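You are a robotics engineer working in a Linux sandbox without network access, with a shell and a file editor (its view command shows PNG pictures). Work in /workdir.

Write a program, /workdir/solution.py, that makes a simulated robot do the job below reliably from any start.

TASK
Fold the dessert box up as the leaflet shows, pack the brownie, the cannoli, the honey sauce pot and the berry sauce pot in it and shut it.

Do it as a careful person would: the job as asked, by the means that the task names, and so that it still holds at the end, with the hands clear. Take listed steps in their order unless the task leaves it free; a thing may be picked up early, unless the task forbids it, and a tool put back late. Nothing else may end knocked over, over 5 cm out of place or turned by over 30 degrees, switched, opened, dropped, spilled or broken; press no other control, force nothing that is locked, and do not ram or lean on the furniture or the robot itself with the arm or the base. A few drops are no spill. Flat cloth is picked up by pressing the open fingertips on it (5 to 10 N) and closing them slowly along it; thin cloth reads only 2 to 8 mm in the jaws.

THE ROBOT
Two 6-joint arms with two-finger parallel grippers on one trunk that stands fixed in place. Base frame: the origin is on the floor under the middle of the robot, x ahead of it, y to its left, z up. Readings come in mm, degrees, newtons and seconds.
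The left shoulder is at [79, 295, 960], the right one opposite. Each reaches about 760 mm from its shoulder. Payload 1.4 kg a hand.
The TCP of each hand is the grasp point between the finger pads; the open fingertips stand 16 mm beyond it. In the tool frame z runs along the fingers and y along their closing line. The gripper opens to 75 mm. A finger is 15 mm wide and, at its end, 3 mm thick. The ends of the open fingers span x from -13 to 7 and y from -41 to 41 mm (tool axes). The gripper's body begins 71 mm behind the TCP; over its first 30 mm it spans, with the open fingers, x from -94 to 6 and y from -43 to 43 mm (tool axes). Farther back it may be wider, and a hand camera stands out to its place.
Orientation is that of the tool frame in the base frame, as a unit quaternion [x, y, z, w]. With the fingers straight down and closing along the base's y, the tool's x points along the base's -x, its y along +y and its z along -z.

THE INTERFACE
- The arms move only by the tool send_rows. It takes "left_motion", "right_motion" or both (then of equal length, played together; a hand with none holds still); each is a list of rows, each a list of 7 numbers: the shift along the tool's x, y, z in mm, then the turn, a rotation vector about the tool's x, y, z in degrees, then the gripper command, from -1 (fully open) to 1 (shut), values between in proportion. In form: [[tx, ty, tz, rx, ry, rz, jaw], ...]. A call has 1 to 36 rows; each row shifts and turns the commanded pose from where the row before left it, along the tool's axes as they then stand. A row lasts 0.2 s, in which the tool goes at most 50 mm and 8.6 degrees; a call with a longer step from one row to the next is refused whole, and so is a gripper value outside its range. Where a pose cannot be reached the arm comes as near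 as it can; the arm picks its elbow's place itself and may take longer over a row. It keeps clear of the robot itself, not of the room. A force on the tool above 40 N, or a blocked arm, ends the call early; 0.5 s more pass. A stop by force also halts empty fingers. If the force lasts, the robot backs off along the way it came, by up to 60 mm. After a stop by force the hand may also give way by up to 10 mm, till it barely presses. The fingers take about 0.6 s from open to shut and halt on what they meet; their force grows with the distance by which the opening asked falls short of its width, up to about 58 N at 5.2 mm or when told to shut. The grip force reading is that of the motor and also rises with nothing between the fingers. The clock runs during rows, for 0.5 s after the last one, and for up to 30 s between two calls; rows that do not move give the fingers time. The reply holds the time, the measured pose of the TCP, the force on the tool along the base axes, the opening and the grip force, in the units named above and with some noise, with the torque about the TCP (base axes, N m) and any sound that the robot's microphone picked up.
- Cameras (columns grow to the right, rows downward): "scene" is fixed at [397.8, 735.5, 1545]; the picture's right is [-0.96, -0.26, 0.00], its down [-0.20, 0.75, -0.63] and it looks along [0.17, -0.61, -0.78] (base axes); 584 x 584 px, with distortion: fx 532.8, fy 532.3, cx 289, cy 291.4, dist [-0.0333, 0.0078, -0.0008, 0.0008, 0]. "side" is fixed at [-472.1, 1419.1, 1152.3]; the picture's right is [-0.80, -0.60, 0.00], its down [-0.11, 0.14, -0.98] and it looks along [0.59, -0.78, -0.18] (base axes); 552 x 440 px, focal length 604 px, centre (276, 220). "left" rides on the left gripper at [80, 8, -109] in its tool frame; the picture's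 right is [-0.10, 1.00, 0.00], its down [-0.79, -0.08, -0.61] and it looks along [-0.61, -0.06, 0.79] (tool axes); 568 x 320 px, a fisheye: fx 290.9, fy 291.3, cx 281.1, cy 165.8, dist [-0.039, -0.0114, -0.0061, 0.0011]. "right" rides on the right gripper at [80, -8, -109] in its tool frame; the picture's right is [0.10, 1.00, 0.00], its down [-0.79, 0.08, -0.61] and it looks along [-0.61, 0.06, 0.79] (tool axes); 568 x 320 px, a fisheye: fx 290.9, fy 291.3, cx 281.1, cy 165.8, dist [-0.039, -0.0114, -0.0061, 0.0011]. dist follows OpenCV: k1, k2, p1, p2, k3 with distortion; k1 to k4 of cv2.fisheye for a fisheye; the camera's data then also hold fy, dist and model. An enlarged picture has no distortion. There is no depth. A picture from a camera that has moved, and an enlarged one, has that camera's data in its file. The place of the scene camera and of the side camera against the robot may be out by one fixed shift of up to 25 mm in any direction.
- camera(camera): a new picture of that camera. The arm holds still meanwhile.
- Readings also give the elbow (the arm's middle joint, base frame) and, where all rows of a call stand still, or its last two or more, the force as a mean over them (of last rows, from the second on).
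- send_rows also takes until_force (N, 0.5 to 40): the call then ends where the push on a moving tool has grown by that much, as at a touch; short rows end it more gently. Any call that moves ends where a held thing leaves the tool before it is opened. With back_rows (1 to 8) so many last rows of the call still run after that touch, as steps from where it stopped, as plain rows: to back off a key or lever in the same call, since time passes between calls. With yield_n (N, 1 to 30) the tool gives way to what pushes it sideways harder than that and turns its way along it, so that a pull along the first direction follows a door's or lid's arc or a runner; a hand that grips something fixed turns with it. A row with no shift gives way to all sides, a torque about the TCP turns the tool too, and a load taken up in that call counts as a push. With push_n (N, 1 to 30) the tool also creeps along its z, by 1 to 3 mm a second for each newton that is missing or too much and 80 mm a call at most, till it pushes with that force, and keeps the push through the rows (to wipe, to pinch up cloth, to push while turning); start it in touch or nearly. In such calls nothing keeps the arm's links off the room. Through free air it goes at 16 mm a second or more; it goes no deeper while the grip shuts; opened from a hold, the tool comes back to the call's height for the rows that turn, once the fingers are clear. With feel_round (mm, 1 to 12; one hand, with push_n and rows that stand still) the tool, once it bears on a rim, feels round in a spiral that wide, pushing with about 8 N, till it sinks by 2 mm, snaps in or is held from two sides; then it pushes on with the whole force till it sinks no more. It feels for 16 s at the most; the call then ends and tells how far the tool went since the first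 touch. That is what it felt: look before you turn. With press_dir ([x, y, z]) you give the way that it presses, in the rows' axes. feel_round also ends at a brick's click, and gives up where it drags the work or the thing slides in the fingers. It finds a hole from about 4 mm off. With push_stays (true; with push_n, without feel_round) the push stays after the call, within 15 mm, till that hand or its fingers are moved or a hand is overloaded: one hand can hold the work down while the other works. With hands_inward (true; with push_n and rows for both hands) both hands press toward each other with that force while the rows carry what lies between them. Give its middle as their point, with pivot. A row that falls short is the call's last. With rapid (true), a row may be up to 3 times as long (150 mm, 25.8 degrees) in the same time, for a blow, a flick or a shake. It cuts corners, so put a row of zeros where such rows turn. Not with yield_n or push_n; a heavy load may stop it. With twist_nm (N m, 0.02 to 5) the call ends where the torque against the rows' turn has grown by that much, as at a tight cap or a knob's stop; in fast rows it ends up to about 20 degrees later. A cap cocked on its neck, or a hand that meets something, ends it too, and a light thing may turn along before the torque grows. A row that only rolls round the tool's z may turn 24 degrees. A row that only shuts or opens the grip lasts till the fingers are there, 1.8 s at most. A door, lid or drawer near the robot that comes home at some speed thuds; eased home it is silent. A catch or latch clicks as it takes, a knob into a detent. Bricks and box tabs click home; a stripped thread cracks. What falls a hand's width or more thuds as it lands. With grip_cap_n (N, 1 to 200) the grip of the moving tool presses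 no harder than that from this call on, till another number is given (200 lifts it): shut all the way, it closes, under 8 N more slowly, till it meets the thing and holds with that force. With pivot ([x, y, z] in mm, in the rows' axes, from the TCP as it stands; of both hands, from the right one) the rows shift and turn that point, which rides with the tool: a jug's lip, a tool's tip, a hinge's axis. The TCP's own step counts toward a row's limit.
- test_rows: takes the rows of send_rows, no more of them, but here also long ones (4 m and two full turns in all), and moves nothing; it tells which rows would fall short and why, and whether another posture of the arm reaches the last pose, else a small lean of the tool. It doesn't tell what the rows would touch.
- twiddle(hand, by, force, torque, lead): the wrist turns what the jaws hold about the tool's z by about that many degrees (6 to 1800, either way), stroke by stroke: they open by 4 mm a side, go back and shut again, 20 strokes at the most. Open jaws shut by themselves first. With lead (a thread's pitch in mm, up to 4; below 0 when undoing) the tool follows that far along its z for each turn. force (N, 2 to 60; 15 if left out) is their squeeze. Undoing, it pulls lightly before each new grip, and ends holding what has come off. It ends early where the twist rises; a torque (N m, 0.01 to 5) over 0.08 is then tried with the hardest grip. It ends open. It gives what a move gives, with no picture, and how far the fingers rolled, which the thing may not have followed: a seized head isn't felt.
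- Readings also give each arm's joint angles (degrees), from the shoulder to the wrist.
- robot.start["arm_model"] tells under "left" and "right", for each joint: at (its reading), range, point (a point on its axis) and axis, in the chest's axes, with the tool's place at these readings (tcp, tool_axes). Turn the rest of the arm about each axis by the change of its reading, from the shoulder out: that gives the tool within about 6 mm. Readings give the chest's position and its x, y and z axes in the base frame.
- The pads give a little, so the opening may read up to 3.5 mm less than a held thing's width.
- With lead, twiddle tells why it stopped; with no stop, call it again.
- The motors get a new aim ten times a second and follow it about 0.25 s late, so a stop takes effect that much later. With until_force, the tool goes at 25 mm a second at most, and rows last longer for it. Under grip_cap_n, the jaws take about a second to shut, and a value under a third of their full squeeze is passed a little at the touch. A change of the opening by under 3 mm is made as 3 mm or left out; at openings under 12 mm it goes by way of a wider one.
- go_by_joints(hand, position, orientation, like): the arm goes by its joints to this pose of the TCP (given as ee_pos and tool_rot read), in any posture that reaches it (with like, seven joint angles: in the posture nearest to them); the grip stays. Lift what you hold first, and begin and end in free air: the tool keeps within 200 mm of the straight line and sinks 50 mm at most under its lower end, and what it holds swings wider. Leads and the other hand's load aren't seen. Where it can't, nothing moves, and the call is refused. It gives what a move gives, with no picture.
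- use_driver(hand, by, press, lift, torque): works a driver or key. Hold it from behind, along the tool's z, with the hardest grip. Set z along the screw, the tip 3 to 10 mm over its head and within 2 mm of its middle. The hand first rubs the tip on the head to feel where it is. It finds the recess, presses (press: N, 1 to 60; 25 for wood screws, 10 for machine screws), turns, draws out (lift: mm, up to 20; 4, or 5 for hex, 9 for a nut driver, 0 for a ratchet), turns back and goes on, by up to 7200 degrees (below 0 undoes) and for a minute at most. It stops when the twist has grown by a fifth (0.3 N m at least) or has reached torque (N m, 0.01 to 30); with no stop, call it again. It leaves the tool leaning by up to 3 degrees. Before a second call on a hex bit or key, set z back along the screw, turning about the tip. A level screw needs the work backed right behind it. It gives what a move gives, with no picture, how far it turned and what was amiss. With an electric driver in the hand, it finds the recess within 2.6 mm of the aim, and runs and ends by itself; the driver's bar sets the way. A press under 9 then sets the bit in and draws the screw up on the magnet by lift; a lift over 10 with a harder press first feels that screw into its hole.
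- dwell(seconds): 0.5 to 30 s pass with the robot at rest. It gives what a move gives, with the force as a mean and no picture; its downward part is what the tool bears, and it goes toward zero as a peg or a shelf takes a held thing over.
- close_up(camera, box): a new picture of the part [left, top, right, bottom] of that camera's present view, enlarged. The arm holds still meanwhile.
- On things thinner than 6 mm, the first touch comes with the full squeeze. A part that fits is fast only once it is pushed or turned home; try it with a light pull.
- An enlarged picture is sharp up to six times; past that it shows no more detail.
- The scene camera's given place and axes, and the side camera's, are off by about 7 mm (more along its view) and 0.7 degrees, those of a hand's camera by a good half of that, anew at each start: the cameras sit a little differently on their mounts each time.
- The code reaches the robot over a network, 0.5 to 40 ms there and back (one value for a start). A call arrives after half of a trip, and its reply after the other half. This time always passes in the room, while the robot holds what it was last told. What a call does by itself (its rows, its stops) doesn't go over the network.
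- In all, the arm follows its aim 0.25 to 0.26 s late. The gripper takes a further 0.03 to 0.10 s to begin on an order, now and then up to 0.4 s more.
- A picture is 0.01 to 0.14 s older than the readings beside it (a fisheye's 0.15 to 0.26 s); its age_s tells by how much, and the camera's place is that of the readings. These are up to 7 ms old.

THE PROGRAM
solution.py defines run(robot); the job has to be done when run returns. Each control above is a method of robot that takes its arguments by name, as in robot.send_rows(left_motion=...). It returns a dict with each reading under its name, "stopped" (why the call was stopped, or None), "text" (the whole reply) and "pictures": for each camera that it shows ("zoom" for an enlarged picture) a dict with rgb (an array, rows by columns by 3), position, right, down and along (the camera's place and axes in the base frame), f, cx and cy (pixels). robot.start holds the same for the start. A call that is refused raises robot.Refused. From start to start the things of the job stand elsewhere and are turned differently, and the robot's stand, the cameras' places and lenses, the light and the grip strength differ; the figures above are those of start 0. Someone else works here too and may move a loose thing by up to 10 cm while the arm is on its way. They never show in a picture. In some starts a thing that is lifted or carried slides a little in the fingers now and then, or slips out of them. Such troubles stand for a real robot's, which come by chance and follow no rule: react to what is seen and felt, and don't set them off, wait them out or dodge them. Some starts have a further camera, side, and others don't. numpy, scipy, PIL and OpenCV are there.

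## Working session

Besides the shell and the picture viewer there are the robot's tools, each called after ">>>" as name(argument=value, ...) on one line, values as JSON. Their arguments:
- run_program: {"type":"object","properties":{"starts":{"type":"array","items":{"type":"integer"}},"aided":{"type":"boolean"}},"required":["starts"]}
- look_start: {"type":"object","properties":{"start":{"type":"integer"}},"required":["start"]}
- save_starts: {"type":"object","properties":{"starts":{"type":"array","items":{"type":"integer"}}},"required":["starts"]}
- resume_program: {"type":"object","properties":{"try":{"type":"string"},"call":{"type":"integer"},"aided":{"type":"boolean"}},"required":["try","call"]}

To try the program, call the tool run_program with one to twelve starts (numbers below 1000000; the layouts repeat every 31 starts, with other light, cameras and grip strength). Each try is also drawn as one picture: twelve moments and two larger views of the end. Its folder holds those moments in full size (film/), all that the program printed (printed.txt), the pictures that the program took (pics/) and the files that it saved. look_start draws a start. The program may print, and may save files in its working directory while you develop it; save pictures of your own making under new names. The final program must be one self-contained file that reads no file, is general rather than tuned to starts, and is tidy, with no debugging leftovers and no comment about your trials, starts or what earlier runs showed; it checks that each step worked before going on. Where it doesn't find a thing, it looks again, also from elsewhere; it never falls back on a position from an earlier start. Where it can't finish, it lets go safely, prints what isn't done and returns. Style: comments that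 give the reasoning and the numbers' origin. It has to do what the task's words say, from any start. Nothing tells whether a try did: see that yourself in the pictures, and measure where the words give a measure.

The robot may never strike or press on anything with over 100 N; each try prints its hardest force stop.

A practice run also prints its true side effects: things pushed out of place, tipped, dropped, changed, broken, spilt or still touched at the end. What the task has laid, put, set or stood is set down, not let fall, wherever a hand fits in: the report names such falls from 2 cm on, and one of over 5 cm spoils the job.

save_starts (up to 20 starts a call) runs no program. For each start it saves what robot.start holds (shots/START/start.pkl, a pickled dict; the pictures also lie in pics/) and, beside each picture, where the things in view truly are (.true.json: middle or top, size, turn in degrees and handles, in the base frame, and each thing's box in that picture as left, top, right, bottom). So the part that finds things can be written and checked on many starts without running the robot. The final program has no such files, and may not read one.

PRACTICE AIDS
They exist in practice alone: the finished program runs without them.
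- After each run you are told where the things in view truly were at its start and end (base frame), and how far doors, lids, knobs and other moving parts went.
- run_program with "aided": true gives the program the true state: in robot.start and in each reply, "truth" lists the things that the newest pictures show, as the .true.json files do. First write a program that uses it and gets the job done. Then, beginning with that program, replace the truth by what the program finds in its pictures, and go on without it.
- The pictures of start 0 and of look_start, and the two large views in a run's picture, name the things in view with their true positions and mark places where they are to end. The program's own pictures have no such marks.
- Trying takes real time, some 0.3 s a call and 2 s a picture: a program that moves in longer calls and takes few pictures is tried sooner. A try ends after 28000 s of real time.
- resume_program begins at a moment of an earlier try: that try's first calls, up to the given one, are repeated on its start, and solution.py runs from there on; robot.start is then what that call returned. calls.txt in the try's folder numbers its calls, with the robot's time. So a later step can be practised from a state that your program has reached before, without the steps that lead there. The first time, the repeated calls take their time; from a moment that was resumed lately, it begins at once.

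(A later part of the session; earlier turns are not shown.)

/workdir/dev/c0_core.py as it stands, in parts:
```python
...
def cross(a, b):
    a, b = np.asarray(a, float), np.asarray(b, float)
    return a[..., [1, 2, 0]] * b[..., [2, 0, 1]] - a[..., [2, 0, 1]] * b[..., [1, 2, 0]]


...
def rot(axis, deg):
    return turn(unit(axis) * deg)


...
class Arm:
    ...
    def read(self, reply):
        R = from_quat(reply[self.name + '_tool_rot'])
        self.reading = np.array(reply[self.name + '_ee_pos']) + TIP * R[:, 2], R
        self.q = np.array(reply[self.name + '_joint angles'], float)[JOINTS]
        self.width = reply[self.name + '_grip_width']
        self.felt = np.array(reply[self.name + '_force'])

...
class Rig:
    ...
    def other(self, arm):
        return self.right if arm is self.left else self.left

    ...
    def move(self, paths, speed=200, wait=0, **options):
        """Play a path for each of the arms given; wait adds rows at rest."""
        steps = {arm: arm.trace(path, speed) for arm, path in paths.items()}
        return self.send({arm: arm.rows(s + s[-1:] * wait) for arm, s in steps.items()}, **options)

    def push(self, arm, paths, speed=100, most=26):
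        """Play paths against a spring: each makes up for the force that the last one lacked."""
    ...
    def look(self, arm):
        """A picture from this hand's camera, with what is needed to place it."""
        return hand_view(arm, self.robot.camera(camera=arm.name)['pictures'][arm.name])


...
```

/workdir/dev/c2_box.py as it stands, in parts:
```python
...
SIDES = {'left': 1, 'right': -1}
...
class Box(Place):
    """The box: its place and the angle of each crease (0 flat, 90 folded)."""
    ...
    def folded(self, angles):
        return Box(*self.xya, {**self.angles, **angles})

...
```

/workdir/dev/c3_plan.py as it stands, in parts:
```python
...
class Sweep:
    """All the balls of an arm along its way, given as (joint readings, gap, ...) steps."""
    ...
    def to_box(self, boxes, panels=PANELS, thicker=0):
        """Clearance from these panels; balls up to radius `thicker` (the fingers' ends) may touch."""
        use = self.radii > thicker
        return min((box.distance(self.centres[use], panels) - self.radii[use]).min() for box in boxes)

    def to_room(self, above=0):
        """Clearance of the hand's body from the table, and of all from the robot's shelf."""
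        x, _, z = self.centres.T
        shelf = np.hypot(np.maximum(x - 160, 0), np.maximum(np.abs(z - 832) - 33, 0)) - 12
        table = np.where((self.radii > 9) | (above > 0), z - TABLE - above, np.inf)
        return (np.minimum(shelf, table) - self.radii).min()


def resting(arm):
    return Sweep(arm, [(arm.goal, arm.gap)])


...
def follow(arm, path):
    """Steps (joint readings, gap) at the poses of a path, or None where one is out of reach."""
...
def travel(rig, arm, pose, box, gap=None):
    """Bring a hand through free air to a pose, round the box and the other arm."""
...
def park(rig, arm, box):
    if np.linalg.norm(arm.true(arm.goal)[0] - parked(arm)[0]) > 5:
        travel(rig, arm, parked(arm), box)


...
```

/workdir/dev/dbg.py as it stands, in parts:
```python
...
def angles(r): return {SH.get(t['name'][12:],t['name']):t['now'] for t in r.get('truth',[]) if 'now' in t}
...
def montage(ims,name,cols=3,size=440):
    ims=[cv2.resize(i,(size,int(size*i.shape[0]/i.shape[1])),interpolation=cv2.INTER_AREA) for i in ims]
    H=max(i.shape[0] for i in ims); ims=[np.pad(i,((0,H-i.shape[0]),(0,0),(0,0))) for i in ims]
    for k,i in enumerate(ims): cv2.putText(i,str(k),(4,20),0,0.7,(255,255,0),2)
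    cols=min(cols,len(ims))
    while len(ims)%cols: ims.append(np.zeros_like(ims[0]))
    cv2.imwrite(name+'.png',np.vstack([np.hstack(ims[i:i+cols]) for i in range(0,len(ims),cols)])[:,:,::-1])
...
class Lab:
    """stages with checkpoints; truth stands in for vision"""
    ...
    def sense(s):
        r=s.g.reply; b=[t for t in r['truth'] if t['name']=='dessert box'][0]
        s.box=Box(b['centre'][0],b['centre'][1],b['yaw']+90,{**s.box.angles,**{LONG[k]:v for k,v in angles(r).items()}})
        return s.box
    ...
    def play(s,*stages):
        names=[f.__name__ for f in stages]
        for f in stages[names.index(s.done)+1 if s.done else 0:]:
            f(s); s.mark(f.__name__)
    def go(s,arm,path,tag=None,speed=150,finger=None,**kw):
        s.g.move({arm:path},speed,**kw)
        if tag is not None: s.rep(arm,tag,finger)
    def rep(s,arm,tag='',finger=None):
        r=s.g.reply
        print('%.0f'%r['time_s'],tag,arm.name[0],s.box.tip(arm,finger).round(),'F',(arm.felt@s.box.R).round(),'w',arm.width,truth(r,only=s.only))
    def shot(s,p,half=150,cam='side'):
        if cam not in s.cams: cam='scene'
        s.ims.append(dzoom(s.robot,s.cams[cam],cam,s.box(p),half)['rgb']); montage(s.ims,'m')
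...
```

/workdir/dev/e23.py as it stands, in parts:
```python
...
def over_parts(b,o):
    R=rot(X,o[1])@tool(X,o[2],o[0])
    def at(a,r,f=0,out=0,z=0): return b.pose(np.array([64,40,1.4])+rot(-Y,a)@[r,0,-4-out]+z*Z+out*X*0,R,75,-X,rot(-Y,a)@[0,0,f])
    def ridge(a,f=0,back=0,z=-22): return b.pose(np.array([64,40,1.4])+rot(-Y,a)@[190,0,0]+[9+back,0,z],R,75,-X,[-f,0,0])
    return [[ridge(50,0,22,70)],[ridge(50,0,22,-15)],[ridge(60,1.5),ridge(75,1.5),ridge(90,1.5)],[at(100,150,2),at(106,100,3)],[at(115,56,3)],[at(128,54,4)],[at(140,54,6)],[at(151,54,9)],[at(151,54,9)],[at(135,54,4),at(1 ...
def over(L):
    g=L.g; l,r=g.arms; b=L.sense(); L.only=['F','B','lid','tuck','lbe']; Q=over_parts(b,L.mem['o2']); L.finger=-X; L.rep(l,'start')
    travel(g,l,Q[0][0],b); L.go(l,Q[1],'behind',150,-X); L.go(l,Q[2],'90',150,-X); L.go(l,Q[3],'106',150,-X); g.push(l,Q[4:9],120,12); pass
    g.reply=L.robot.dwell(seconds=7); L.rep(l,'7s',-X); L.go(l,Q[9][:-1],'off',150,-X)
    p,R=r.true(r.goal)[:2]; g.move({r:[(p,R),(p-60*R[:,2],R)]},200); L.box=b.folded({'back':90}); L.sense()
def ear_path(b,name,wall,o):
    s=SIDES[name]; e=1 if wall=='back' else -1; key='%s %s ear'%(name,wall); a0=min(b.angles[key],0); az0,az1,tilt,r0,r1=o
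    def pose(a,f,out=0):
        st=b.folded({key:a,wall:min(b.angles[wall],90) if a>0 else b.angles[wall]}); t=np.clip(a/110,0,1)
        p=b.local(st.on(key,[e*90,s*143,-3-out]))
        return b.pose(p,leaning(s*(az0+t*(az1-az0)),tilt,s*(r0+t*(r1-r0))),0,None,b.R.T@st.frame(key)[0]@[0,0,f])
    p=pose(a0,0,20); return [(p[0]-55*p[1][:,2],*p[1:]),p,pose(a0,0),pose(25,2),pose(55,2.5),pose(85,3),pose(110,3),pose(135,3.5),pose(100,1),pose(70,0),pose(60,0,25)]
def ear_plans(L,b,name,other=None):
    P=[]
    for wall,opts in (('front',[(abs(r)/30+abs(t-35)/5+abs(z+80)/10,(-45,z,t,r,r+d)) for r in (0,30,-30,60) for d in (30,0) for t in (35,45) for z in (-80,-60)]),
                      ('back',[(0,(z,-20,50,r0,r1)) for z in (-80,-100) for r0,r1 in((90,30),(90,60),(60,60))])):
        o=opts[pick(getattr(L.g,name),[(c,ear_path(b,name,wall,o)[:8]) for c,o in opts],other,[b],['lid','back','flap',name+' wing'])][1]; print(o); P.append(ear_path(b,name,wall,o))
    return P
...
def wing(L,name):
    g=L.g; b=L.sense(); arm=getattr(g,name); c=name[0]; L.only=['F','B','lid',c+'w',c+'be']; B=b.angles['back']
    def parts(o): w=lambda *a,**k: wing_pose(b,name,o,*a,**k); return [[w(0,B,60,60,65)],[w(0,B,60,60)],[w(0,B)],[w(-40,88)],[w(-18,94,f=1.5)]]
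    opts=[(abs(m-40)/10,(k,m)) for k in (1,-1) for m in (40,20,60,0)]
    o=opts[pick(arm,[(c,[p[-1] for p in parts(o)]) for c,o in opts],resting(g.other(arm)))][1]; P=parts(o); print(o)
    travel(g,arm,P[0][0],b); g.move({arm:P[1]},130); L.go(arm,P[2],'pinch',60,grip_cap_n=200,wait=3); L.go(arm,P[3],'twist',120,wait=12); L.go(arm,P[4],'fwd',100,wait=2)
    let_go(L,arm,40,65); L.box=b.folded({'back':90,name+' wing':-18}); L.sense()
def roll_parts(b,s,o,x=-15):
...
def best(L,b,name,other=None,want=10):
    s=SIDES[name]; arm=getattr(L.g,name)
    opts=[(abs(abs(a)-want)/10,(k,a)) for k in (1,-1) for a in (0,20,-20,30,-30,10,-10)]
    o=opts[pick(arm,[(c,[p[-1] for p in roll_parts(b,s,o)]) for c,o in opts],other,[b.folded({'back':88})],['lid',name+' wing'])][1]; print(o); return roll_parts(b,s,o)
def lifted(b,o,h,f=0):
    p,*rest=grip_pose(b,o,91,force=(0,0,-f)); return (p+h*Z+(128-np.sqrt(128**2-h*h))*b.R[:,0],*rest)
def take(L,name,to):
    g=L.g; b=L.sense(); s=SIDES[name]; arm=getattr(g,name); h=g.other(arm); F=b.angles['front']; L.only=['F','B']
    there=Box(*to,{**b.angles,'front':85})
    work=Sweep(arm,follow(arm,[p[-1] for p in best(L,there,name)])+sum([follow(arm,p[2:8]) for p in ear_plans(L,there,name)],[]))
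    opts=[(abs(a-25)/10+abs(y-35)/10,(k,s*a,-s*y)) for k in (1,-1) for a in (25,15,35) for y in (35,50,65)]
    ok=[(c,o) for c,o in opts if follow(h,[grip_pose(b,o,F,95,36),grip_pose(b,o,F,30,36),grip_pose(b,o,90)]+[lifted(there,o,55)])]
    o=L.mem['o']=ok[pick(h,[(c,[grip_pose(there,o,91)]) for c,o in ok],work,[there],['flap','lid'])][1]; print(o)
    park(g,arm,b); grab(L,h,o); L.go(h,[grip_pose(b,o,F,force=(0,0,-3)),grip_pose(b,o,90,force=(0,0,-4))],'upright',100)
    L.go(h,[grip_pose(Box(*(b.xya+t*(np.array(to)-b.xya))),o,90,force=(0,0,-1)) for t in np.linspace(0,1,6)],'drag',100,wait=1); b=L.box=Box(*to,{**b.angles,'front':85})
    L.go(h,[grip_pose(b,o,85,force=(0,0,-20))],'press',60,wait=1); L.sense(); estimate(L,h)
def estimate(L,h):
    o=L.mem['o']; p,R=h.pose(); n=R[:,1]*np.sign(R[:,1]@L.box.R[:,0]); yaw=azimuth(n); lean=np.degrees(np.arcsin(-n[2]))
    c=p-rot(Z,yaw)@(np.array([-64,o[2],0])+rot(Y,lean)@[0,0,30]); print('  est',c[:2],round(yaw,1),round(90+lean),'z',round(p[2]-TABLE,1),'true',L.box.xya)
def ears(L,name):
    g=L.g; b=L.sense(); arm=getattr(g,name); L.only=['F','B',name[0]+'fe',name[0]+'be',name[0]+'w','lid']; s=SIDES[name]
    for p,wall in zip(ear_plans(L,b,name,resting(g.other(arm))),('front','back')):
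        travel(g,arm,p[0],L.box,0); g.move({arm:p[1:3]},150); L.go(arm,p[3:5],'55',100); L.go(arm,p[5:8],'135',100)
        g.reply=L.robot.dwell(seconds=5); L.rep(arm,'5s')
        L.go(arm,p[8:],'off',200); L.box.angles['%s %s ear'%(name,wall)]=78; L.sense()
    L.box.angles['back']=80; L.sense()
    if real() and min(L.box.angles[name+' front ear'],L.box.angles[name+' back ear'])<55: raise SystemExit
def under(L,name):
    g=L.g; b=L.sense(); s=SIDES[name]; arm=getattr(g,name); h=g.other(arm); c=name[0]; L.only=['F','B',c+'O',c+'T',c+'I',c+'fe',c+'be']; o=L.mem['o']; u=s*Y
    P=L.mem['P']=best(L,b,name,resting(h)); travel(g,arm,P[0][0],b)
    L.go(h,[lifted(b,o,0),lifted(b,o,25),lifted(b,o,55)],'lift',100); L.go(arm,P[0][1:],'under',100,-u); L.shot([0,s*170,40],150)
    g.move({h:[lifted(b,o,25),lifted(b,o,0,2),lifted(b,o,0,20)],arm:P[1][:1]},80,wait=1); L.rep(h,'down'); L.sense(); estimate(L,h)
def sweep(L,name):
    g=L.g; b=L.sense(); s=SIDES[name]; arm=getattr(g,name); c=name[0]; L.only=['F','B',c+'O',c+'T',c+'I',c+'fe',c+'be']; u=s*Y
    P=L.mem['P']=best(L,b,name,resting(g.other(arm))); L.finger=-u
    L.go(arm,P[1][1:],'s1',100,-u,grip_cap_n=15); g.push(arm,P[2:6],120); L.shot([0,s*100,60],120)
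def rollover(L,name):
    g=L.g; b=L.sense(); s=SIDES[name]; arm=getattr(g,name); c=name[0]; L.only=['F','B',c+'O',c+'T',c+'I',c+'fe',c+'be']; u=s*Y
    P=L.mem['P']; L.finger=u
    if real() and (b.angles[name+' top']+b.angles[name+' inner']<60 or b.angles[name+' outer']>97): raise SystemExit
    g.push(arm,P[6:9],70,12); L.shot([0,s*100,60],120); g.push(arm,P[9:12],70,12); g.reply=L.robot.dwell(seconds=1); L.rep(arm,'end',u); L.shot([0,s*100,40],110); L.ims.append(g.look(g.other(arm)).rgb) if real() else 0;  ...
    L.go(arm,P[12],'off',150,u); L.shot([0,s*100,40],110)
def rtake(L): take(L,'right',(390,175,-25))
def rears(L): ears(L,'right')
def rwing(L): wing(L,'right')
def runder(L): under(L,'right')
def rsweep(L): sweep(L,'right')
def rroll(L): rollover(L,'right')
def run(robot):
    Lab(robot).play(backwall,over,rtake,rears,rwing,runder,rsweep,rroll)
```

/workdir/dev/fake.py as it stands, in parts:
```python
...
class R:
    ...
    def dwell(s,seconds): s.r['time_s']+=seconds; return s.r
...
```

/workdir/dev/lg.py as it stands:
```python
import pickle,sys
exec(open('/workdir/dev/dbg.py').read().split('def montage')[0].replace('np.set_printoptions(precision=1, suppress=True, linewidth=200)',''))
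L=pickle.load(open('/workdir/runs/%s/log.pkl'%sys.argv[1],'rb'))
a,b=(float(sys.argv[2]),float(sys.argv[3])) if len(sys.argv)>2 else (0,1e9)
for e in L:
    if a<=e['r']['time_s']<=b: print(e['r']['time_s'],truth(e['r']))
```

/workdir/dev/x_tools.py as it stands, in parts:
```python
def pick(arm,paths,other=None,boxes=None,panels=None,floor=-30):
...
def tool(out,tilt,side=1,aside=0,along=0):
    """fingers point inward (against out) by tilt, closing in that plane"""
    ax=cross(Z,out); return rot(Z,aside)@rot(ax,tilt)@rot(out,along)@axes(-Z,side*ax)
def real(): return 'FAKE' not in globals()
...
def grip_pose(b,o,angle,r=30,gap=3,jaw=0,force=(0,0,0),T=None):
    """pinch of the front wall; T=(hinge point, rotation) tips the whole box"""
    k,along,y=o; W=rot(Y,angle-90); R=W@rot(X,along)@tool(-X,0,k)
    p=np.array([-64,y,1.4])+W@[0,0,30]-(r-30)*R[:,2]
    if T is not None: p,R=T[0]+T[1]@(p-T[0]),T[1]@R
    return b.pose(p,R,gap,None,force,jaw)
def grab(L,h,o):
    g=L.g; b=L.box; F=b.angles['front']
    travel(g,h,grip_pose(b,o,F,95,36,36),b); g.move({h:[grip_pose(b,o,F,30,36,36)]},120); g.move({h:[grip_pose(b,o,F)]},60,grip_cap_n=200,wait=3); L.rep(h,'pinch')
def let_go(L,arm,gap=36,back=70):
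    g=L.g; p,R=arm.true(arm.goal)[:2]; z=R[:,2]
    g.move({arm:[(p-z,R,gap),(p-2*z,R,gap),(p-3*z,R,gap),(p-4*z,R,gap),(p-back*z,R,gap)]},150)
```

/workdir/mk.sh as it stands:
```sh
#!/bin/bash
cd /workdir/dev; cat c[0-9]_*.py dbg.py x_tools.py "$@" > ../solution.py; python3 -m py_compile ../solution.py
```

```bash
cd /workdir; python3 - <<'E'
s=open('dev/e23.py').read()
s=s.replace("for t in (35,45) for z in (-80,-60)]","for t in (35,45,52) for z in (-80,-60)]").replace("for m in (40,20,60,0)]","for m in (40,20,60,75,0)]")
s=s.replace("o=opts[pick(arm,[(c,[p[-1] for p in roll_parts(b,s,o)]) for c,o in opts]","o=opts[pick(arm,[(c,[p[-1] for p in roll_parts(b,s,o)[:5]]) for c,o in opts]")
s=s[:s.index('def sweep(L')]
s+='''def sweep(L,name):
    g=L.g; b=L.sense(); s=SIDES[name]; arm=getattr(g,name); c=name[0]; L.only=['F','B',c+'O',c+'T',c+'I',c+'fe',c+'be']; u=s*Y
    P=L.mem['P']=best(L,b,name,resting(g.other(arm))); L.finger=-u
    L.go(arm,P[1][1:],'s1',100,-u,grip_cap_n=15); g.push(arm,P[2:5],120); L.shot([0,s*100,60],120); g.reply=L.robot.dwell(seconds=3); L.rep(arm,'3s',-u)
    p,R=P[2][1][:2]; L.go(arm,[P[3][1],P[3][0],(p,R,75),(p+b.R@(45*u+30*Z),R,75)],'off',170,-u)
    L.box=b.folded({name+' outer':55,name+' top':25}); L.sense()
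def turn_parts(b,s,o,x=0):
    u=s*Y; ax=cross(u,Z); name='left' if s>0 else 'right'; a0=b.angles[name+' outer']; k0=b.angles[name+' top']+b.angles[name+' inner']
    R=rot(Y,-o[1])@tool(u,o[2],o[0])
    def up(outer,psi,gap=75,f=2,out=0,z=0):
        p=np.array([x,s*103,1.4+z])+rot(ax,outer)@(65*u)+rot(ax,psi)@(55*u-(4+out)*Z)
        return b.pose(p,R,gap,-u,rot(ax,psi)@(f*Z))
    def at(z,gap,f=(0,0),jaw=None,y=106): return b.pose([x,s*y,z],R,gap,u,[0,s*f[0],f[1]],jaw)
    return [[up(a0,a0+k0,60,0,18,45)],[up(a0,a0+k0,60,0,18)],[up(72,102,60,1.5),up(90,128,60,2)],[up(90,155,66,2.5)],[up(90,178,68,3)],
            [at(46,60,(0,-3))],[at(34,48,(0,-3))],[at(26,34,(0,-2))],[at(22,20,(0,-1))],[at(20,9,(0,0),0)],[at(22,30,y=108),at(24,30,y=110),at(26,30,y=112),at(100,30,y=112)]]
def best2(L,b,name,other=None):
    s=SIDES[name]; arm=getattr(L.g,name)
    opts=[(abs(a-25)/8+abs(t-5)/10,(k,a,t)) for k in (1,-1) for a in (25,15,35,45) for t in (0,10)]
    o=opts[pick(arm,[(c,[p[-1] for p in turn_parts(b,s,o)]) for c,o in opts],other,[b.folded({'back':88})],['lid',name+' wing','flap'])][1]; print(o); return turn_parts(b,s,o)
def shift(L,name,to):
    g=L.g; b=L.sense(); h=g.other(getattr(g,name)); o=L.mem['o']; L.only=['F','B']; arm=getattr(g,name)
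    there=Box(*to,b.angles); park(g,arm,b)
    L.go(h,[grip_pose(Box(*(b.xya+t*(np.array(to)-b.xya))),o,91,force=(0,0,-1)) for t in np.linspace(0,1,6)],'drag',100,wait=1,grip_cap_n=200); b=L.box=there
    L.go(h,[grip_pose(b,o,91,force=(0,0,-20))],'press',60,wait=1); L.sense(); estimate(L,h)
def rollover(L,name):
    g=L.g; b=L.sense(); s=SIDES[name]; arm=getattr(g,name); c=name[0]; L.only=['F','B',c+'O',c+'T',c+'I',c+'fe',c+'be']; u=s*Y
    P=best2(L,b,name,resting(g.other(arm))); L.finger=-u
    travel(g,arm,P[0][0],b); L.go(arm,P[1],'behind',120,-u,grip_cap_n=25); g.push(arm,P[2:5],120,12); L.shot([0,s*100,60],120,'scene'); L.finger=u
    g.push(arm,P[5:8],70,12); L.shot([0,s*100,60],120,'scene'); g.push(arm,P[8:10],70,12); g.reply=L.robot.dwell(seconds=1); L.rep(arm,'end',u); L.shot([0,s*100,40],110,'scene'); L.ims.append(g.look(g.other(arm)).rgb) if real() else 0; montage(L.ims,'m')
    L.go(arm,P[10],'off',150,u); L.shot([0,s*100,40],110,'scene')
def rtake(L): take(L,'right',(430,175,-16))
def rears(L): ears(L,'right')
def rwing(L): wing(L,'right')
def runder(L): under(L,'right')
def rsweep(L): sweep(L,'right')
def rshift(L): shift(L,'right',(420,130,5))
def rroll(L): rollover(L,'right')
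def run(robot):
    Lab(robot).play(backwall,over,rtake,rears,rwing,runder,rsweep,rshift,rroll)
'''
open('dev/e24.py','w').write(s)
E
./mk.sh e24.py; time python3 dev/fake.py 21 v 2>&1 | grep -v '^[0-9]'
```

```text
pick 6.273893422415014 12 [52. 20. 99.  6.]
(-1, 10)
pick -14.330119570690922 24 [101. -13.  99.  40.]
(-45, -80, 35, -30, 0)
pick 20 0 [88. 27. 99. 25.]
(-80, -20, 50, 90, 30)
pick 9.73460922537322 2 [13. 77. 23. 33.]
(-1, -25, 65)
  est [434.8 172.6] -16.6 83 z 37.6 true [430. 175. -16.]
pick -14.330119570690922 24 [101. -13.  25.  40.]
(-45, -80, 35, -30, 0)
pick 20 0 [88. 27. 55. 25.]
(-80, -20, 50, 90, 30)
pick -inf None
Traceback (most recent call last):
  File "/workdir/dev/fake.py", line 37, in <module>
    os.chdir('/tmp'); r=R(); ns['run'](r); print('fake ok',s,round(r.r['time_s']),'s',r.n,'calls')
                             ~~~~~~~~~^^^
  File "solution.py", line 1001, in run
    Lab(robot).play(backwall,over,rtake,rears,rwing,runder,rsweep,rshift,rroll)
    ~~~~~~~~~~~~~~~^^^^^^^^^^^^^^^^^^^^^^^^^^^^^^^^^^^^^^^^^^^^^^^^^^^^^^^^^^^^
  File "solution.py", line 825, in play
    f(s); s.mark(f.__name__)
    ~^^^
  File "solution.py", line 995, in rwing
    def rwing(L): wing(L,'right')
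                  ~~~~^^^^^^^^^^^
  File "solution.py", line 919, in wing
    o=opts[pick(arm,[(c,[p[-1] for p in parts(o)]) for c,o in opts],resting(g.other(arm)))][1]; P=parts(o); print(o)
           ~~~~^^^^^^^^^^^^^^^^^^^^^^^^^^^^^^^^^^^^^^^^^^^^^^^^^^^^^^^^^^^^^^^^^^^^^^^^^^^
  File "solution.py", line 858, in pick
    print('pick',*best); assert best[1] is not None and best[0]>floor,'unreachable'
                                ^^^^^^^^^^^^^^^^^^^^^^^^^^^^^^^^^^^^^
AssertionError: unreachable
real	0m4.410s
user	0m4.218s
sys	0m0.140s
```

```bash
cd /workdir; cat dev/env.py; cat > /tmp/t6.py <<'E'
exec(open('/workdir/dev/env.py').read())
exec(open('/workdir/dev/x_tools.py').read())
src=open('/workdir/dev/e24.py').read(); exec(src[:src.index('def run(')])
for pose in [(430,175,-16),(400,175,-10),(430,250,-10),(430,200,0)]:
  b=Box(*pose).folded({'front':85,'back':85,'flap':62}); res=[]
  for az0,az1,t,r0,d in product((-45,-70,-20),(-80,-60),(15,25,35,45),(-90,-60,-30,0,30,60,90),(0,30)):
    st=follow(RA,ear_path(b,'right','front',(az0,az1,t,r0,r0+d))[:8])
    if st:
      sw=Sweep(RA,st); parts=[2*(sw.room-6),sw.to_room()-5,sw.to_box([b],['lid','back','flap','right wing','front'],4)+10]; res.append((round(min(parts)),(az0,az1,t,r0,d),np.round(parts)))
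  res.sort(key=lambda r:-r[0]); print(pose); [print('  ',*r) for r in res[:6]]
E
python3 /tmp/t6.py
```

```text
import sys,pickle,json
import numpy as np
np.set_printoptions(precision=1,suppress=True,linewidth=200)
exec(open('/workdir/dev/c0_core.py').read()); exec(open('/workdir/dev/c1_flat.py').read()); exec(open('/workdir/dev/c2_box.py').read()); exec(open('/workdir/dev/c3_plan.py').read())
def start(s):
    st=pickle.load(open(f'/workdir/shots/{s%31}/start.pkl','rb'))
    st['truth']=json.load(open(f'/workdir/shots/{s%31}/pics/000_scene.true.json'))['things']; return st
_st=start(21); LA,RA=Arm('left',_st),Arm('right',_st)
def scan(arm,fn,xs=(340,380,420),ys=(50,180,310),yaws=range(-30,91,15)):
    """joint room (deg) for box poses; fn(box)->list of alternative paths"""
    print('yaw      ',*['%3d'%a for a in yaws])
    for x in xs:
        for y in ys:
            row=[]
            for a in yaws:
                best=None
                for path in fn(Box(x,y,a)):
                    st=follow(arm,path)
                    if st:
                        sw=Sweep(arm,st); v=min(sw.room,sw.to_room()+10); best=v if best is None else max(best,v)
                row.append('  .' if best is None else '%3d'%best)
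            print('%3d %4d '%(x,y),*row)
(430, 175, -16)
   26 (-70, -80, 25, -30, 30) [98. 52. 26.]
   26 (-70, -80, 25, 0, 0) [98. 28. 26.]
   25 (-70, -60, 25, 0, 30) [106.  28.  25.]
   24 (-70, -80, 35, -30, 30) [84. 36. 24.]
   22 (-70, -80, 25, -60, 30) [106.  28.  22.]
   22 (-70, -80, 25, -30, 0) [106.  52.  22.]
(400, 175, -10)
   26 (-70, -80, 25, -30, 30) [102.  40.  26.]
   25 (-70, -80, 25, 0, 0) [105.  25.  26.]
   25 (-70, -60, 25, 0, 30) [105.  25.  25.]
   24 (-70, -80, 35, -30, 30) [72. 25. 24.]
   22 (-70, -80, 25, -30, 0) [102.  40.  22.]
   21 (-70, -80, 15, -30, 0) [81. 51. 21.]
(430, 250, -10)
   27 (-70, -80, 35, 0, 30) [80. 33. 27.]
   26 (-45, -80, 25, -30, 30) [28. 40. 26.]
   26 (-70, -80, 25, -30, 30) [28. 68. 26.]
   26 (-70, -80, 25, 0, 0) [28. 51. 26.]
   25 (-70, -80, 45, 0, 30) [88. 25. 25.]
   25 (-70, -60, 25, 0, 30) [43. 51. 25.]
(430, 200, 0)
   28 (-70, -80, 35, 90, 30) [52. 28. 28.]
   27 (-70, -80, 35, 0, 30) [99. 61. 27.]
   27 (-70, -80, 35, 30, 0) [99. 46. 27.]
   26 (-45, -80, 25, -30, 30) [71. 68. 26.]
   26 (-45, -80, 25, 0, 0) [71. 41. 26.]
   26 (-70, -80, 25, -30, 30) [71. 68. 26.]
```

```bash
cd /workdir; python3 - <<'E'
s=open('dev/e24.py').read()
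s=s.replace("[(abs(r)/30+abs(t-35)/5+abs(z+80)/10,(-45,z,t,r,r+d)) for r in (0,30,-30,60) for d in (30,0) for t in (35,45,52) for z in (-80,-60)]","[(abs(r+30)/30+abs(t-30)/5+abs(z+80)/10,(-65,z,t,r,r+d)) for r in (0,30,-30,60) for d in (30,0) for t in (25,35) for z in (-80,-60)]")
s=s.replace("[at(140,54,6)],[at(151,54,9)],[at(151,54,9)]","[at(138,54,6)],[at(146,54,7)],[at(146,54,7)]").replace("g.push(l,Q[4:9],120,12); pass","g.push(l,Q[4:9],120,9.5)")
s=s.replace("rears,rwing,runder","rears,runder").replace("L.box=b.folded({'back':90}); L.sense()\ndef ear_path","L.box=b.folded({'back':85}); L.sense()\ndef ear_path")
open('dev/e24.py','w').write(s)
E
./mk.sh e24.py; time python3 dev/fake.py 21 v 2>&1 | grep -v '^[0-9]'
```

```text
pick 6.273893422415014 12 [52. 20. 99.  6.]
(-1, 10)
pick 19.0 16 [98. 49. 99. 33.]
(-65, -80, 25, -30, 0)
pick 20 0 [89. 30. 99. 34.]
(-80, -20, 50, 90, 30)
pick 2.089132399084072 2 [13. 77.  5. 49.]
(-1, -25, 65)
  est [434.8 172.6] -16.6 83 z 37.6 true [430. 175. -16.]
pick 19.0 18 [86. 31. 25. 55.]
(-65, -80, 35, -30, 0)
pick 20 0 [89. 30. 54. 34.]
(-80, -20, 50, 90, 30)
pick 6.273893422415014 12 [52. 20. 58.  6.]
(-1, 10)
  est [422.4 179.4] -16.7 92 z 19.0 true [430. 175. -16.]
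pick 6.273893422415014 12 [52. 20. 52.  6.]
(-1, 10)
  est [424.4 131.5] 5.8 89 z 36.1 true [420. 130.   5.]
pick 9.26168560109728 15 [86. 26. 23. 12.]
(-1, 45, 10)
fake ok 21 109 s 55 calls
real	0m3.961s
user	0m3.991s
sys	0m0.051s
```

>>> resume_program(try="040_start21", call=50, aided=true)

```text
start 21: the program crashed; ended at 138 s after 14 calls; force stops 0; side effects: none; picture: runs/042_start21/film.png
truly, at the start (base frame, mm): dessert box middle [386.0, 152.0, 741.0], turned -87.0 degrees; brownie middle [471.0, -182.0, 762.0], turned -103.0 degrees; dessert box inside top [390.0, 152.0, 743.0], turned -87.0 degrees; cannoli middle [546.0, -178.0, 763.0], turned -91.0 degrees; honey sauce pot middle [399.0, -141.0, 762.0], turned -95.0 degrees; berry sauce pot middle [329.0, -190.0, 762.0], turned -95.0 degrees; dessert box front wall middle [290.0, 147.0, 741.0], turned to 0.0 degrees (shut 90.0, open 0.0); dessert box right front ear middle [297.0, 19.0, 741.0], turned to -0.0 degrees (shut 90.0, open 0.0); dessert box right outer wall middle [392.0, 16.0, 741.0], turned to 0.0 degrees (shut 90.0, open 0.0); dessert box left front ear middle [284.0, 276.0, 741.0], turned to -0.0 degrees (shut 90.0, open 0.0); dessert box left outer wall middle [379.0, 288.0, 741.0], turned to 0.0 degrees (shut 90.0, open 0.0); dessert box right wall top middle [394.0, -20.0, 741.0], turned to 0.0 degrees (shut 90.0, open 0.0); dessert box back wall middle [482.0, 157.0, 741.0], turned to -0.0 degrees (shut 90.0, open 0.0); dessert box left wall top middle [378.0, 324.0, 741.0], turned to 0.0 degrees (shut 90.0, open 0.0); dessert box right inner wall middle [396.0, -55.0, 741.0], turned to 0.0 degrees (shut 90.0, open 0.0); dessert box right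 back ear middle [487.0, 28.0, 741.0], turned to 0.0 degrees (shut 90.0, open 0.0)
truly, at the end (base frame, mm): dessert box middle [387.0, 160.0, 741.0], turned -38.0 degrees; brownie middle [471.0, -182.0, 762.0], turned -103.0 degrees; dessert box inside top [390.0, 163.0, 743.0], turned -38.0 degrees; cannoli middle [546.0, -179.0, 763.0], turned -91.0 degrees; honey sauce pot middle [399.0, -141.0, 762.0], turned -95.0 degrees; berry sauce pot middle [329.0, -191.0, 762.0], turned -95.0 degrees; dessert box left lid wing middle [337.0, 284.0, 870.0], turned to 0.1 degrees (shut 90.0, open 0.0); dessert box left front ear middle [232.0, 170.0, 763.0], turned to -0.0 degrees (shut 90.0, open 0.0); dessert box tuck flap middle [413.0, 192.0, 944.0], turned to 64.1 degrees (shut 90.0, open 0.0); dessert box left wall top middle [252.0, 265.0, 742.0], turned to -0.0 degrees (shut 90.0, open 0.0); dessert box left back ear middle [330.0, 295.0, 772.0], turned to -12.4 degrees (shut 90.0, open 0.0); dessert box left outer wall middle [280.0, 243.0, 742.0], turned to 0.0 degrees (shut 90.0, open 0.0); dessert box left inner wall middle [224.0, 287.0, 742.0], turned to -0.0 degrees (shut 90.0, open 0.0); dessert box lid middle [428.0, 212.0, 869.0], turned to 1.6 degrees (shut 90.0, open 0.0); dessert box front wall middle [333.0, 91.0, 763.0], turned to 42.8 degrees (shut 90.0, open 0.0); dessert box back wall middle [427.0, 211.0, 774.0], turned to 88.0 degrees (shut 90.0, open 0.0)
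truly, parts that move: dessert box front wall turns from 90 (shut) to 0 (open) degrees: 0 at the start, 0 to 83 on the way, 42.8 at the end; dessert box right front ear turns from 90 (shut) to 0 (open) degrees: -0 at the start, -0 to -0 on the way, -0 at the end; dessert box right outer wall turns from 90 (shut) to 0 (open) degrees: 0 at the start, -1.5 to 1.3 on the way, 0 at the end; dessert box left front ear turns from 90 (shut) to 0 (open) degrees: -0 at the start, -0 to -0 on the way, -0 at the end; dessert box left outer wall turns from 90 (shut) to 0 (open) degrees: 0 at the start, 0 to 0 on the way, 0 at the end; dessert box right wall top turns from 90 (shut) to 0 (open) degrees: 0 at the start, -0.3 to 0.7 on the way, -0.2 at the end; dessert box back wall turns from 90 (shut) to 0 (open) degrees: -0 at the start, -0 to 148.4 on the way, 88 at the end; dessert box left wall top turns from 90 (shut) to 0 (open) degrees: 0 at the start, 0 to 0 on the way, -0 at the end
105 start l [146.  34. 227.] F [-0.  1. -2.] w 59.6 box(390,163,742,y51,t0) B=44 tuck=62
109 behind l [215.  43. 129.] F [ 0. -1.  2.] w 74.6 B=44 tuck=62
111 90 l [ 64.  44. 169.] F [ 4. -4.  2.] w 74.6 box(389,161,742,y52,t0) B=88 lid=5 tuck=64
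112 106 l [25. 52. 95.] F [2. 1. 3.] w 74.5 B=111 lid=6
113   push [24. 52. 51.] w75 e [-20.  12.  -6.] f [-3. -0. -1.] B=130 lid=2
114   push [18. 51. 44.] w75 e [-16.  10.  -5.] f [-1. -1. -2.] box(389,161,741,y52,t0) B=136 lid=2
115   push [15. 51. 41.] w75 e [-12.  11.  -2.] f [-1. -1. -4.] B=139 lbe=-4 lid=2
116   push [12. 51. 38.] w75 e [-10.  11.   1.] f [ 1. -2. -7.] B=142 lbe=-10 lid=2
116   push [10. 51. 36.] w75 e [-11.  11.  -1.] f [ 2. -3. -9.] B=144 lbe=-16 lid=2
124 7s l [10. 51. 36.] F [ 2.  4. 19.] w 74.8 B=148 lbe=-29 lid=2
126 off l [78. 39. 55.] F [-4.  4.  0.] w 74.6 box(389,161,742,y52,t0) B=94 lbe=-12 lid=2
## over: call 62 t 127.7 box(387,160,741,y52,t0) B=94 lbe=-12 lid=2 rbe=-12 rw=1
pick 5.275572728667612 8 [37.  6. 99. 25.]
(-1, 20)
pick 19.0 18 [84. 31. 99. 29.]
(-65, -80, 35, -30, 0)
pick 20 1 [29. 43. 99. 20.]
(-80, -20, 50, 90, 60)
pick 8.108823759107878 2 [11. 77. 23. 20.]
(-1, -25, 65)
  !! 137.8 left hand out of reach, approached as far as the arm can: row 18 (row 18: the arm would meet the robot's body; short by 9.0 mm and 5.0 degrees)
stop
```

```bash
cd /workdir; tail -3 runs/042_start21/calls.txt | cut -c1-200; python3 - <<'E'
s=open('dev/e24.py').read()
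s=s.replace("""    ok=[(c,o) for c,o in opts if follow(h,[grip_pose(b,o,F,95,36),grip_pose(b,o,F,30,36),grip_pose(b,o,90)]+[lifted(there,o,55)])]
""","""    ok=[(c,o,follow(h,[slant(b,o,95,50),slant(b,o,30,50),grip_pose(b,o,90)]+[lifted(there,o,55)])) for c,o in opts]; print([round(Sweep(h,t).to_room()) for c,o,t in ok if t])
    ok=[(c,o) for c,o,t in ok if t and Sweep(h,t).to_room()>12]
""")
s=s.replace("""park(g,arm,b); grab(L,h,o); L.go(h,[grip_pose(b,o,F,force=(0,0,-3)),grip_pose""","""park(g,arm,b); travel(g,h,slant(b,o,95,50),b); g.move({h:[slant(b,o,30,50)]},120); L.go(h,[grip_pose(b,o,70)],'pinch',60,grip_cap_n=200,wait=3)
    L.go(h,[grip_pose(b,o,70,force=(0,0,-3)),grip_pose""")
s=s.replace("def take(L,name,to):","""def slant(b,o,r,gap):
    p=grip_pose(b,o,b.angles['front']+8,34)[0]; R=grip_pose(b,o,70)[1]; return p-(r-30)*R[:,2],R,gap,np.zeros(6)
def take(L,name,to):""")
open('dev/e24.py','w').write(s)
E
./mk.sh e24.py; time python3 dev/fake.py 21 v 2>&1 | grep -v '^[0-9]' | head -12
```

```text
62 127.7 s send_rows
63 132.1 s send_rows
64 137.8 s send_rows
pick 6.273893422415014 12 [52. 20. 99.  6.]
(-1, 10)
pick 19.0 16 [98. 49. 99. 33.]
(-65, -80, 25, -30, 0)
pick 20 0 [89. 30. 99. 34.]
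(-80, -20, 50, 90, 30)
[-8, -19, -31, 2, -9, -19, -20, -24, -33]
pick -inf None
Traceback (most recent call last):
  File "/workdir/dev/fake.py", line 37, in <module>
    os.chdir('/tmp'); r=R(); ns['run'](r); print('fake ok',s,round(r.r['time_s']),'s',r.n,'calls')
                             ~~~~~~~~~^^^
real	0m1.287s
user	0m1.234s
sys	0m0.101s
```

```bash
cd /workdir; python3 - <<'E'
s=open('dev/e24.py').read()
s=s.replace("def take(L,name,to):","""def bring(L,h,to):
    g=L.g; b=L.sense(); L.only=['F','B']; s=1 if h is g.left else -1; there=Box(*to,b.angles)
    way=[Box(*(b.xya+t*(np.array(to)-b.xya))) for t in np.linspace(0,1,6)]
    opts=[(abs(a)/10,(k,a,s*y)) for k in (1,-1) for a in (0,15,-15,30,-30) for y in (40,)]
    o=opts[pick(h,[(c,[slant(b,o,95,50),slant(b,o,30,50)]+[grip_pose(v,o,90) for v in way]) for c,o in opts])][1]; print(o)
    park(g,g.other(h),b); travel(g,h,slant(b,o,95,50),b); g.move({h:[slant(b,o,30,50)]},120); L.go(h,[grip_pose(b,o,70)],'pinch',60,grip_cap_n=200,wait=3)
    L.go(h,[grip_pose(b,o,70,force=(0,0,-3)),grip_pose(b,o,90,force=(0,0,-4))]+[grip_pose(v,o,90,force=(0,0,-1)) for v in way],'drag',100,wait=1); b=L.box=there
    g.move({h:[grip_pose(b,o,65,force=(0,0,-3))]},100); let_go(L,h,50,70); L.sense()
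def rbring(L): bring(L,L.g.right,(430,175,-16))
def take(L,name,to):""").replace("over,rtake","over,rbring,rtake")
open('dev/e24.py','w').write(s)
E
./mk.sh e24.py; time python3 dev/fake.py 21 v 2>&1 | grep -v '^[0-9]' | head -32
```

```text
pick 17.603577718540535 1 [19. 59. 99. 99.]
(1, 15, -40)
pick 6.273893422415014 12 [52. 20. 99.  6.]
(-1, 10)
pick 19.0 16 [98. 49. 99. 33.]
(-65, -80, 25, -30, 0)
pick 20 0 [89. 30. 99. 34.]
(-80, -20, 50, 90, 30)
[34, 34, 34, 51, 51, 51, 16, 16, 16, 61, 61, 64, 64, 64]
pick 19.0 6 [66. 29. 32. 90.]
(1, -35, 35)
  est [434.4 174.7] -16.3 82 z 38.0 true [430. 175. -16.]
pick 19.0 16 [98. 49. 36. 33.]
(-65, -80, 25, -30, 0)
pick 20 0 [89. 30. 74. 34.]
(-80, -20, 50, 90, 30)
pick 6.273893422415014 12 [52. 20. 87.  6.]
(-1, 10)
  est [419.9 177.2] -16.8 92 z 18.4 true [430. 175. -16.]
pick 6.273893422415014 12 [52. 20. 86.  6.]
(-1, 10)
  est [423.1 127. ] 5.4 90 z 39.4 true [420. 130.   5.]
pick 9.26168560109728 15 [86. 26. 52. 12.]
(-1, 45, 10)
fake ok 21 125 s 62 calls
real	0m3.225s
user	0m3.378s
sys	0m0.042s
```

>>> resume_program(try="042_start21", call=62, aided=true)

```text
start 21: the program ran to its end; ended at 189 s after 26 calls; force stops 0; side effects: dessert box front is still touched; dessert box right back ear is still touched; picture: runs/043_start21/film.png
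truly, at the start (base frame, mm): dessert box middle [386.0, 152.0, 741.0], turned -87.0 degrees; brownie middle [471.0, -182.0, 762.0], turned -103.0 degrees; dessert box inside top [390.0, 152.0, 743.0], turned -87.0 degrees; cannoli middle [546.0, -178.0, 763.0], turned -91.0 degrees; honey sauce pot middle [399.0, -141.0, 762.0], turned -95.0 degrees; berry sauce pot middle [329.0, -190.0, 762.0], turned -95.0 degrees; dessert box front wall middle [290.0, 147.0, 741.0], turned to 0.0 degrees (shut 90.0, open 0.0); dessert box right front ear middle [297.0, 19.0, 741.0], turned to -0.0 degrees (shut 90.0, open 0.0); dessert box right outer wall middle [392.0, 16.0, 741.0], turned to 0.0 degrees (shut 90.0, open 0.0); dessert box left front ear middle [284.0, 276.0, 741.0], turned to -0.0 degrees (shut 90.0, open 0.0); dessert box left outer wall middle [379.0, 288.0, 741.0], turned to 0.0 degrees (shut 90.0, open 0.0); dessert box right wall top middle [394.0, -20.0, 741.0], turned to 0.0 degrees (shut 90.0, open 0.0); dessert box back wall middle [482.0, 157.0, 741.0], turned to -0.0 degrees (shut 90.0, open 0.0); dessert box left wall top middle [378.0, 324.0, 741.0], turned to 0.0 degrees (shut 90.0, open 0.0); dessert box right inner wall middle [396.0, -55.0, 741.0], turned to 0.0 degrees (shut 90.0, open 0.0); dessert box right back ear middle [487.0, 28.0, 741.0], turned to 0.0 degrees (shut 90.0, open 0.0)
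truly, at the end (base frame, mm): dessert box middle [446.0, 169.0, 741.0], turned -106.0 degrees; brownie middle [471.0, -182.0, 762.0], turned -103.0 degrees; dessert box inside top [449.0, 167.0, 743.0], turned -106.0 degrees; cannoli middle [546.0, -179.0, 763.0], turned -91.0 degrees; honey sauce pot middle [399.0, -141.0, 762.0], turned -95.0 degrees; berry sauce pot middle [329.0, -191.0, 762.0], turned -95.0 degrees; dessert box right back ear middle [472.0, 27.0, 773.0], turned to 9.4 degrees (shut 90.0, open 0.0); dessert box front wall middle [379.0, 188.0, 773.0], turned to 80.8 degrees (shut 90.0, open 0.0); dessert box right wall top middle [398.0, 4.0, 742.0], turned to -0.2 degrees (shut 90.0, open 0.0); dessert box right outer wall middle [408.0, 38.0, 742.0], turned to 0.0 degrees (shut 90.0, open 0.0); dessert box right inner wall middle [388.0, -30.0, 742.0], turned to 0.2 degrees (shut 90.0, open 0.0); dessert box left front ear middle [415.0, 311.0, 772.0], turned to -0.3 degrees (shut 90.0, open 0.0); dessert box right front ear middle [377.0, 80.0, 777.0], turned to 82.3 degrees (shut 90.0, open 0.0); dessert box right lid wing middle [495.0, 33.0, 868.0], turned to 1.2 degrees (shut 90.0, open 0.0); dessert box left outer wall middle [484.0, 299.0, 742.0], turned to 0.5 degrees (shut 90.0, open 0.0); dessert box back wall middle [512.0, 149.0, 774.0], turned to 80.3 degrees (shut 90.0, open 0.0)
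truly, parts that move: dessert box front wall turns from 90 (shut) to 0 (open) degrees: 0 at the start, 0 to 86.4 on the way, 80.8 at the end; dessert box right front ear turns from 90 (shut) to 0 (open) degrees: -0 at the start, -0 to 152.6 on the way, 82.3 at the end; dessert box right outer wall turns from 90 (shut) to 0 (open) degrees: 0 at the start, 0 to 0.9 on the way, 0 at the end; dessert box left front ear turns from 90 (shut) to 0 (open) degrees: -0 at the start, -1 to -0 on the way, -0.3 at the end; dessert box left outer wall turns from 90 (shut) to 0 (open) degrees: 0 at the start, 0 to 1.4 on the way, 0.5 at the end; dessert box right wall top turns from 90 (shut) to 0 (open) degrees: 0 at the start, -0.3 to 0 on the way, -0.2 at the end; dessert box back wall turns from 90 (shut) to 0 (open) degrees: -0 at the start, -0 to 148.4 on the way, 80.3 at the end; dessert box left wall top turns from 90 (shut) to 0 (open) degrees: 0 at the start, 0 to 0.3 on the way, 0.3 at the end
pick 18.5 1 [31. 59. 99. 99.]
(1, 15, -40)
136 pinch r [-62. -43.  36.] F [-4.  0.  2.] w 2.5 box(400,173,743,y51,t2) B=83 F=65
140 drag r [-16.  11.  37.] F [-11.  -2.   2.] w 2.5 box(446,175,743,y-16,t1) B=81 F=86
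## rbring: call 69 t 143.4 box(439,173,741,y-16,t0) B=81 F=47 rbe=-12 rw=1
pick 5.275572728667612 8 [37.  6. 99. 28.]
(-1, 20)
pick 19.0 16 [102.  49.  99.  46.]
(-65, -80, 25, -30, 0)
pick 20 0 [89. 32. 99. 39.]
(-80, -20, 50, 90, 30)
[35, 35, 35, 53, 53, 53, 17, 17, 17, 63, 63, 66, 66, 66]
pick 19.0 6 [ 75.  29.  29. 105.]
(1, -35, 35)
154 pinch l [-64.  35.  36.] F [-3. -0.  3.] w 2.2 box(454,168,744,y-16,t1) B=80 F=67
156 upright l [-54.  36.  35.] F [-4. -2.  7.] w 2.2 box(453,168,741,y-16,t0) B=80 F=86
157 drag l [-61.  36.  37.] F [6. 1. 2.] w 2.2 box(446,168,741,y-16,t0) B=80 F=86
159 press l [-53.  35.  38.] F [ 4.  2. 14.] w 2.2 box(446,168,742,y-16,t0) B=80 F=81
  est [444.6 170.6] -16.1 81 z 38.0 true [446. 168. -16.]
## rtake: call 76 t 159.0 box(446,168,742,y-16,t0) B=80 F=81 lbe=-12
pick 19.0 16 [99. 62. 43. 52.]
(-65, -80, 25, -30, 0)
pick 20 0 [92. 33. 83. 40.]
(-80, -20, 50, 90, 30)
165 55 r [ -31. -120.   35.] F [-4. -7.  2.] w 0.0 box(446,168,741,y-16,t0) B=80 F=81 rbe=-12 rfe=78 rw=1
167 135 r [-44. -59.  34.] F [-3. -7.  1.] w 0.0 B=80 F=81 rbe=-12 rfe=151
172 5s r [-44. -59.  34.] F [-3. -7.  1.] w 0.0 box(446,169,741,y-16,t0) B=80 F=81 rbe=-12 rfe=153
173 off r [ -50. -155.   24.] F [ 4.  6. -2.] w 0.0 B=80 F=81 rbe=-12 rfe=89
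180 55 r [  22. -120.   31.] F [ 4.  3. -3.] w 0.0 B=85 F=81 rbe=75 rfe=89 rw=1
182 135 r [ 42. -55.  47.] F [-2. -7.  2.] w 0.0 B=80 F=81 rbe=56 rfe=89 rw=1
187 5s r [ 42. -55.  47.] F [-2. -7.  2.] w 0.0 B=80 F=81 rbe=56 rfe=89 rw=1
189 off r [  49. -157.   21.] F [ 3.  3. -3.] w 0.0 B=80 F=81 rbe=9 rfe=82 rw=1
```

```bash
cd /workdir; ls runs/043_start21/film; python3 dev/lg.py 043_start21 173 190; tail -8 runs/043_start21/calls.txt
```

```text
00_104s.png
01_109s.png
02_116s.png
03_124s.png
04_134s.png
05_141s.png
06_141s.png
07_151s.png
08_163s.png
09_172s.png
10_182s.png
11_189s.png
173.3 box(446,169,741,y-16,t0) B=80 F=81 rbe=-12 rfe=89
177.6 box(446,169,742,y-16,t0) B=80 F=81 rbe=-12 rw=1
178.8 box(446,169,742,y-16,t0) B=80 F=81 rbe=-2 rfe=89 rw=1
180.3 box(446,169,741,y-16,t0) B=85 F=81 rbe=75 rfe=89 rw=1
181.9 box(446,169,741,y-16,t0) B=80 F=81 rbe=56 rfe=89 rw=1
188.8 box(446,169,741,y-16,t0) B=80 F=81 rbe=9 rfe=82 rw=1
81 172.1 s dwell
82 173.3 s send_rows
83 177.6 s send_rows
84 178.8 s send_rows
85 180.3 s send_rows
86 181.9 s send_rows
87 187.4 s dwell
88 188.8 s send_rows
```

View /workdir/runs/043_start21/film/10_182s.png

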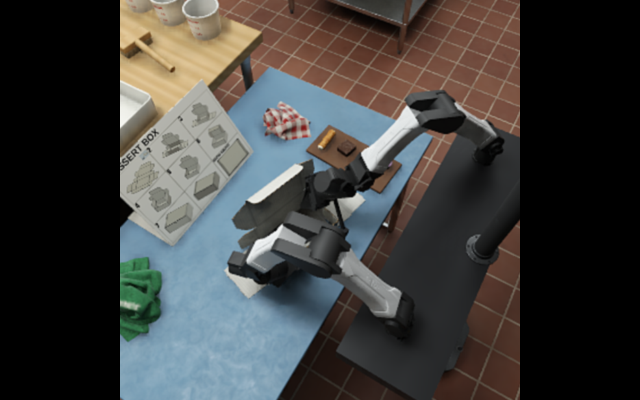

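```bash
cd /workdir
python3 - <<'E'
s=open('dev/e24.py').read()
s=s.replace("[e*90,s*143,-3-out]","[e*90,s*(136 if a>30 else 143),-5-out]")
s=s.replace("pose(25,2),pose(55,2.5),pose(85,3),pose(110,3),pose(135,3.5)","pose(25,2),pose(55,2.5),pose(85,2.5),pose(110,2.5),pose(135,3)")
s=s.replace("L.go(arm,p[5:8],'135',100)","L.go(arm,p[5:6],'85',100); L.go(arm,p[6:7],'110',100); L.go(arm,p[7:8],'135',100)")
open('dev/e24.py','w').write(s)
E
./mk.sh e24.py; time python3 dev/fake.py 21 v 2>&1 | grep -v '^[0-9]' | tail -3
```

```text
pick 9.26168560109728 15 [86. 26. 52. 12.]
(-1, 45, 10)
fake ok 21 126 s 66 calls
real	0m3.922s
user	0m3.702s
sys	0m0.124s
```

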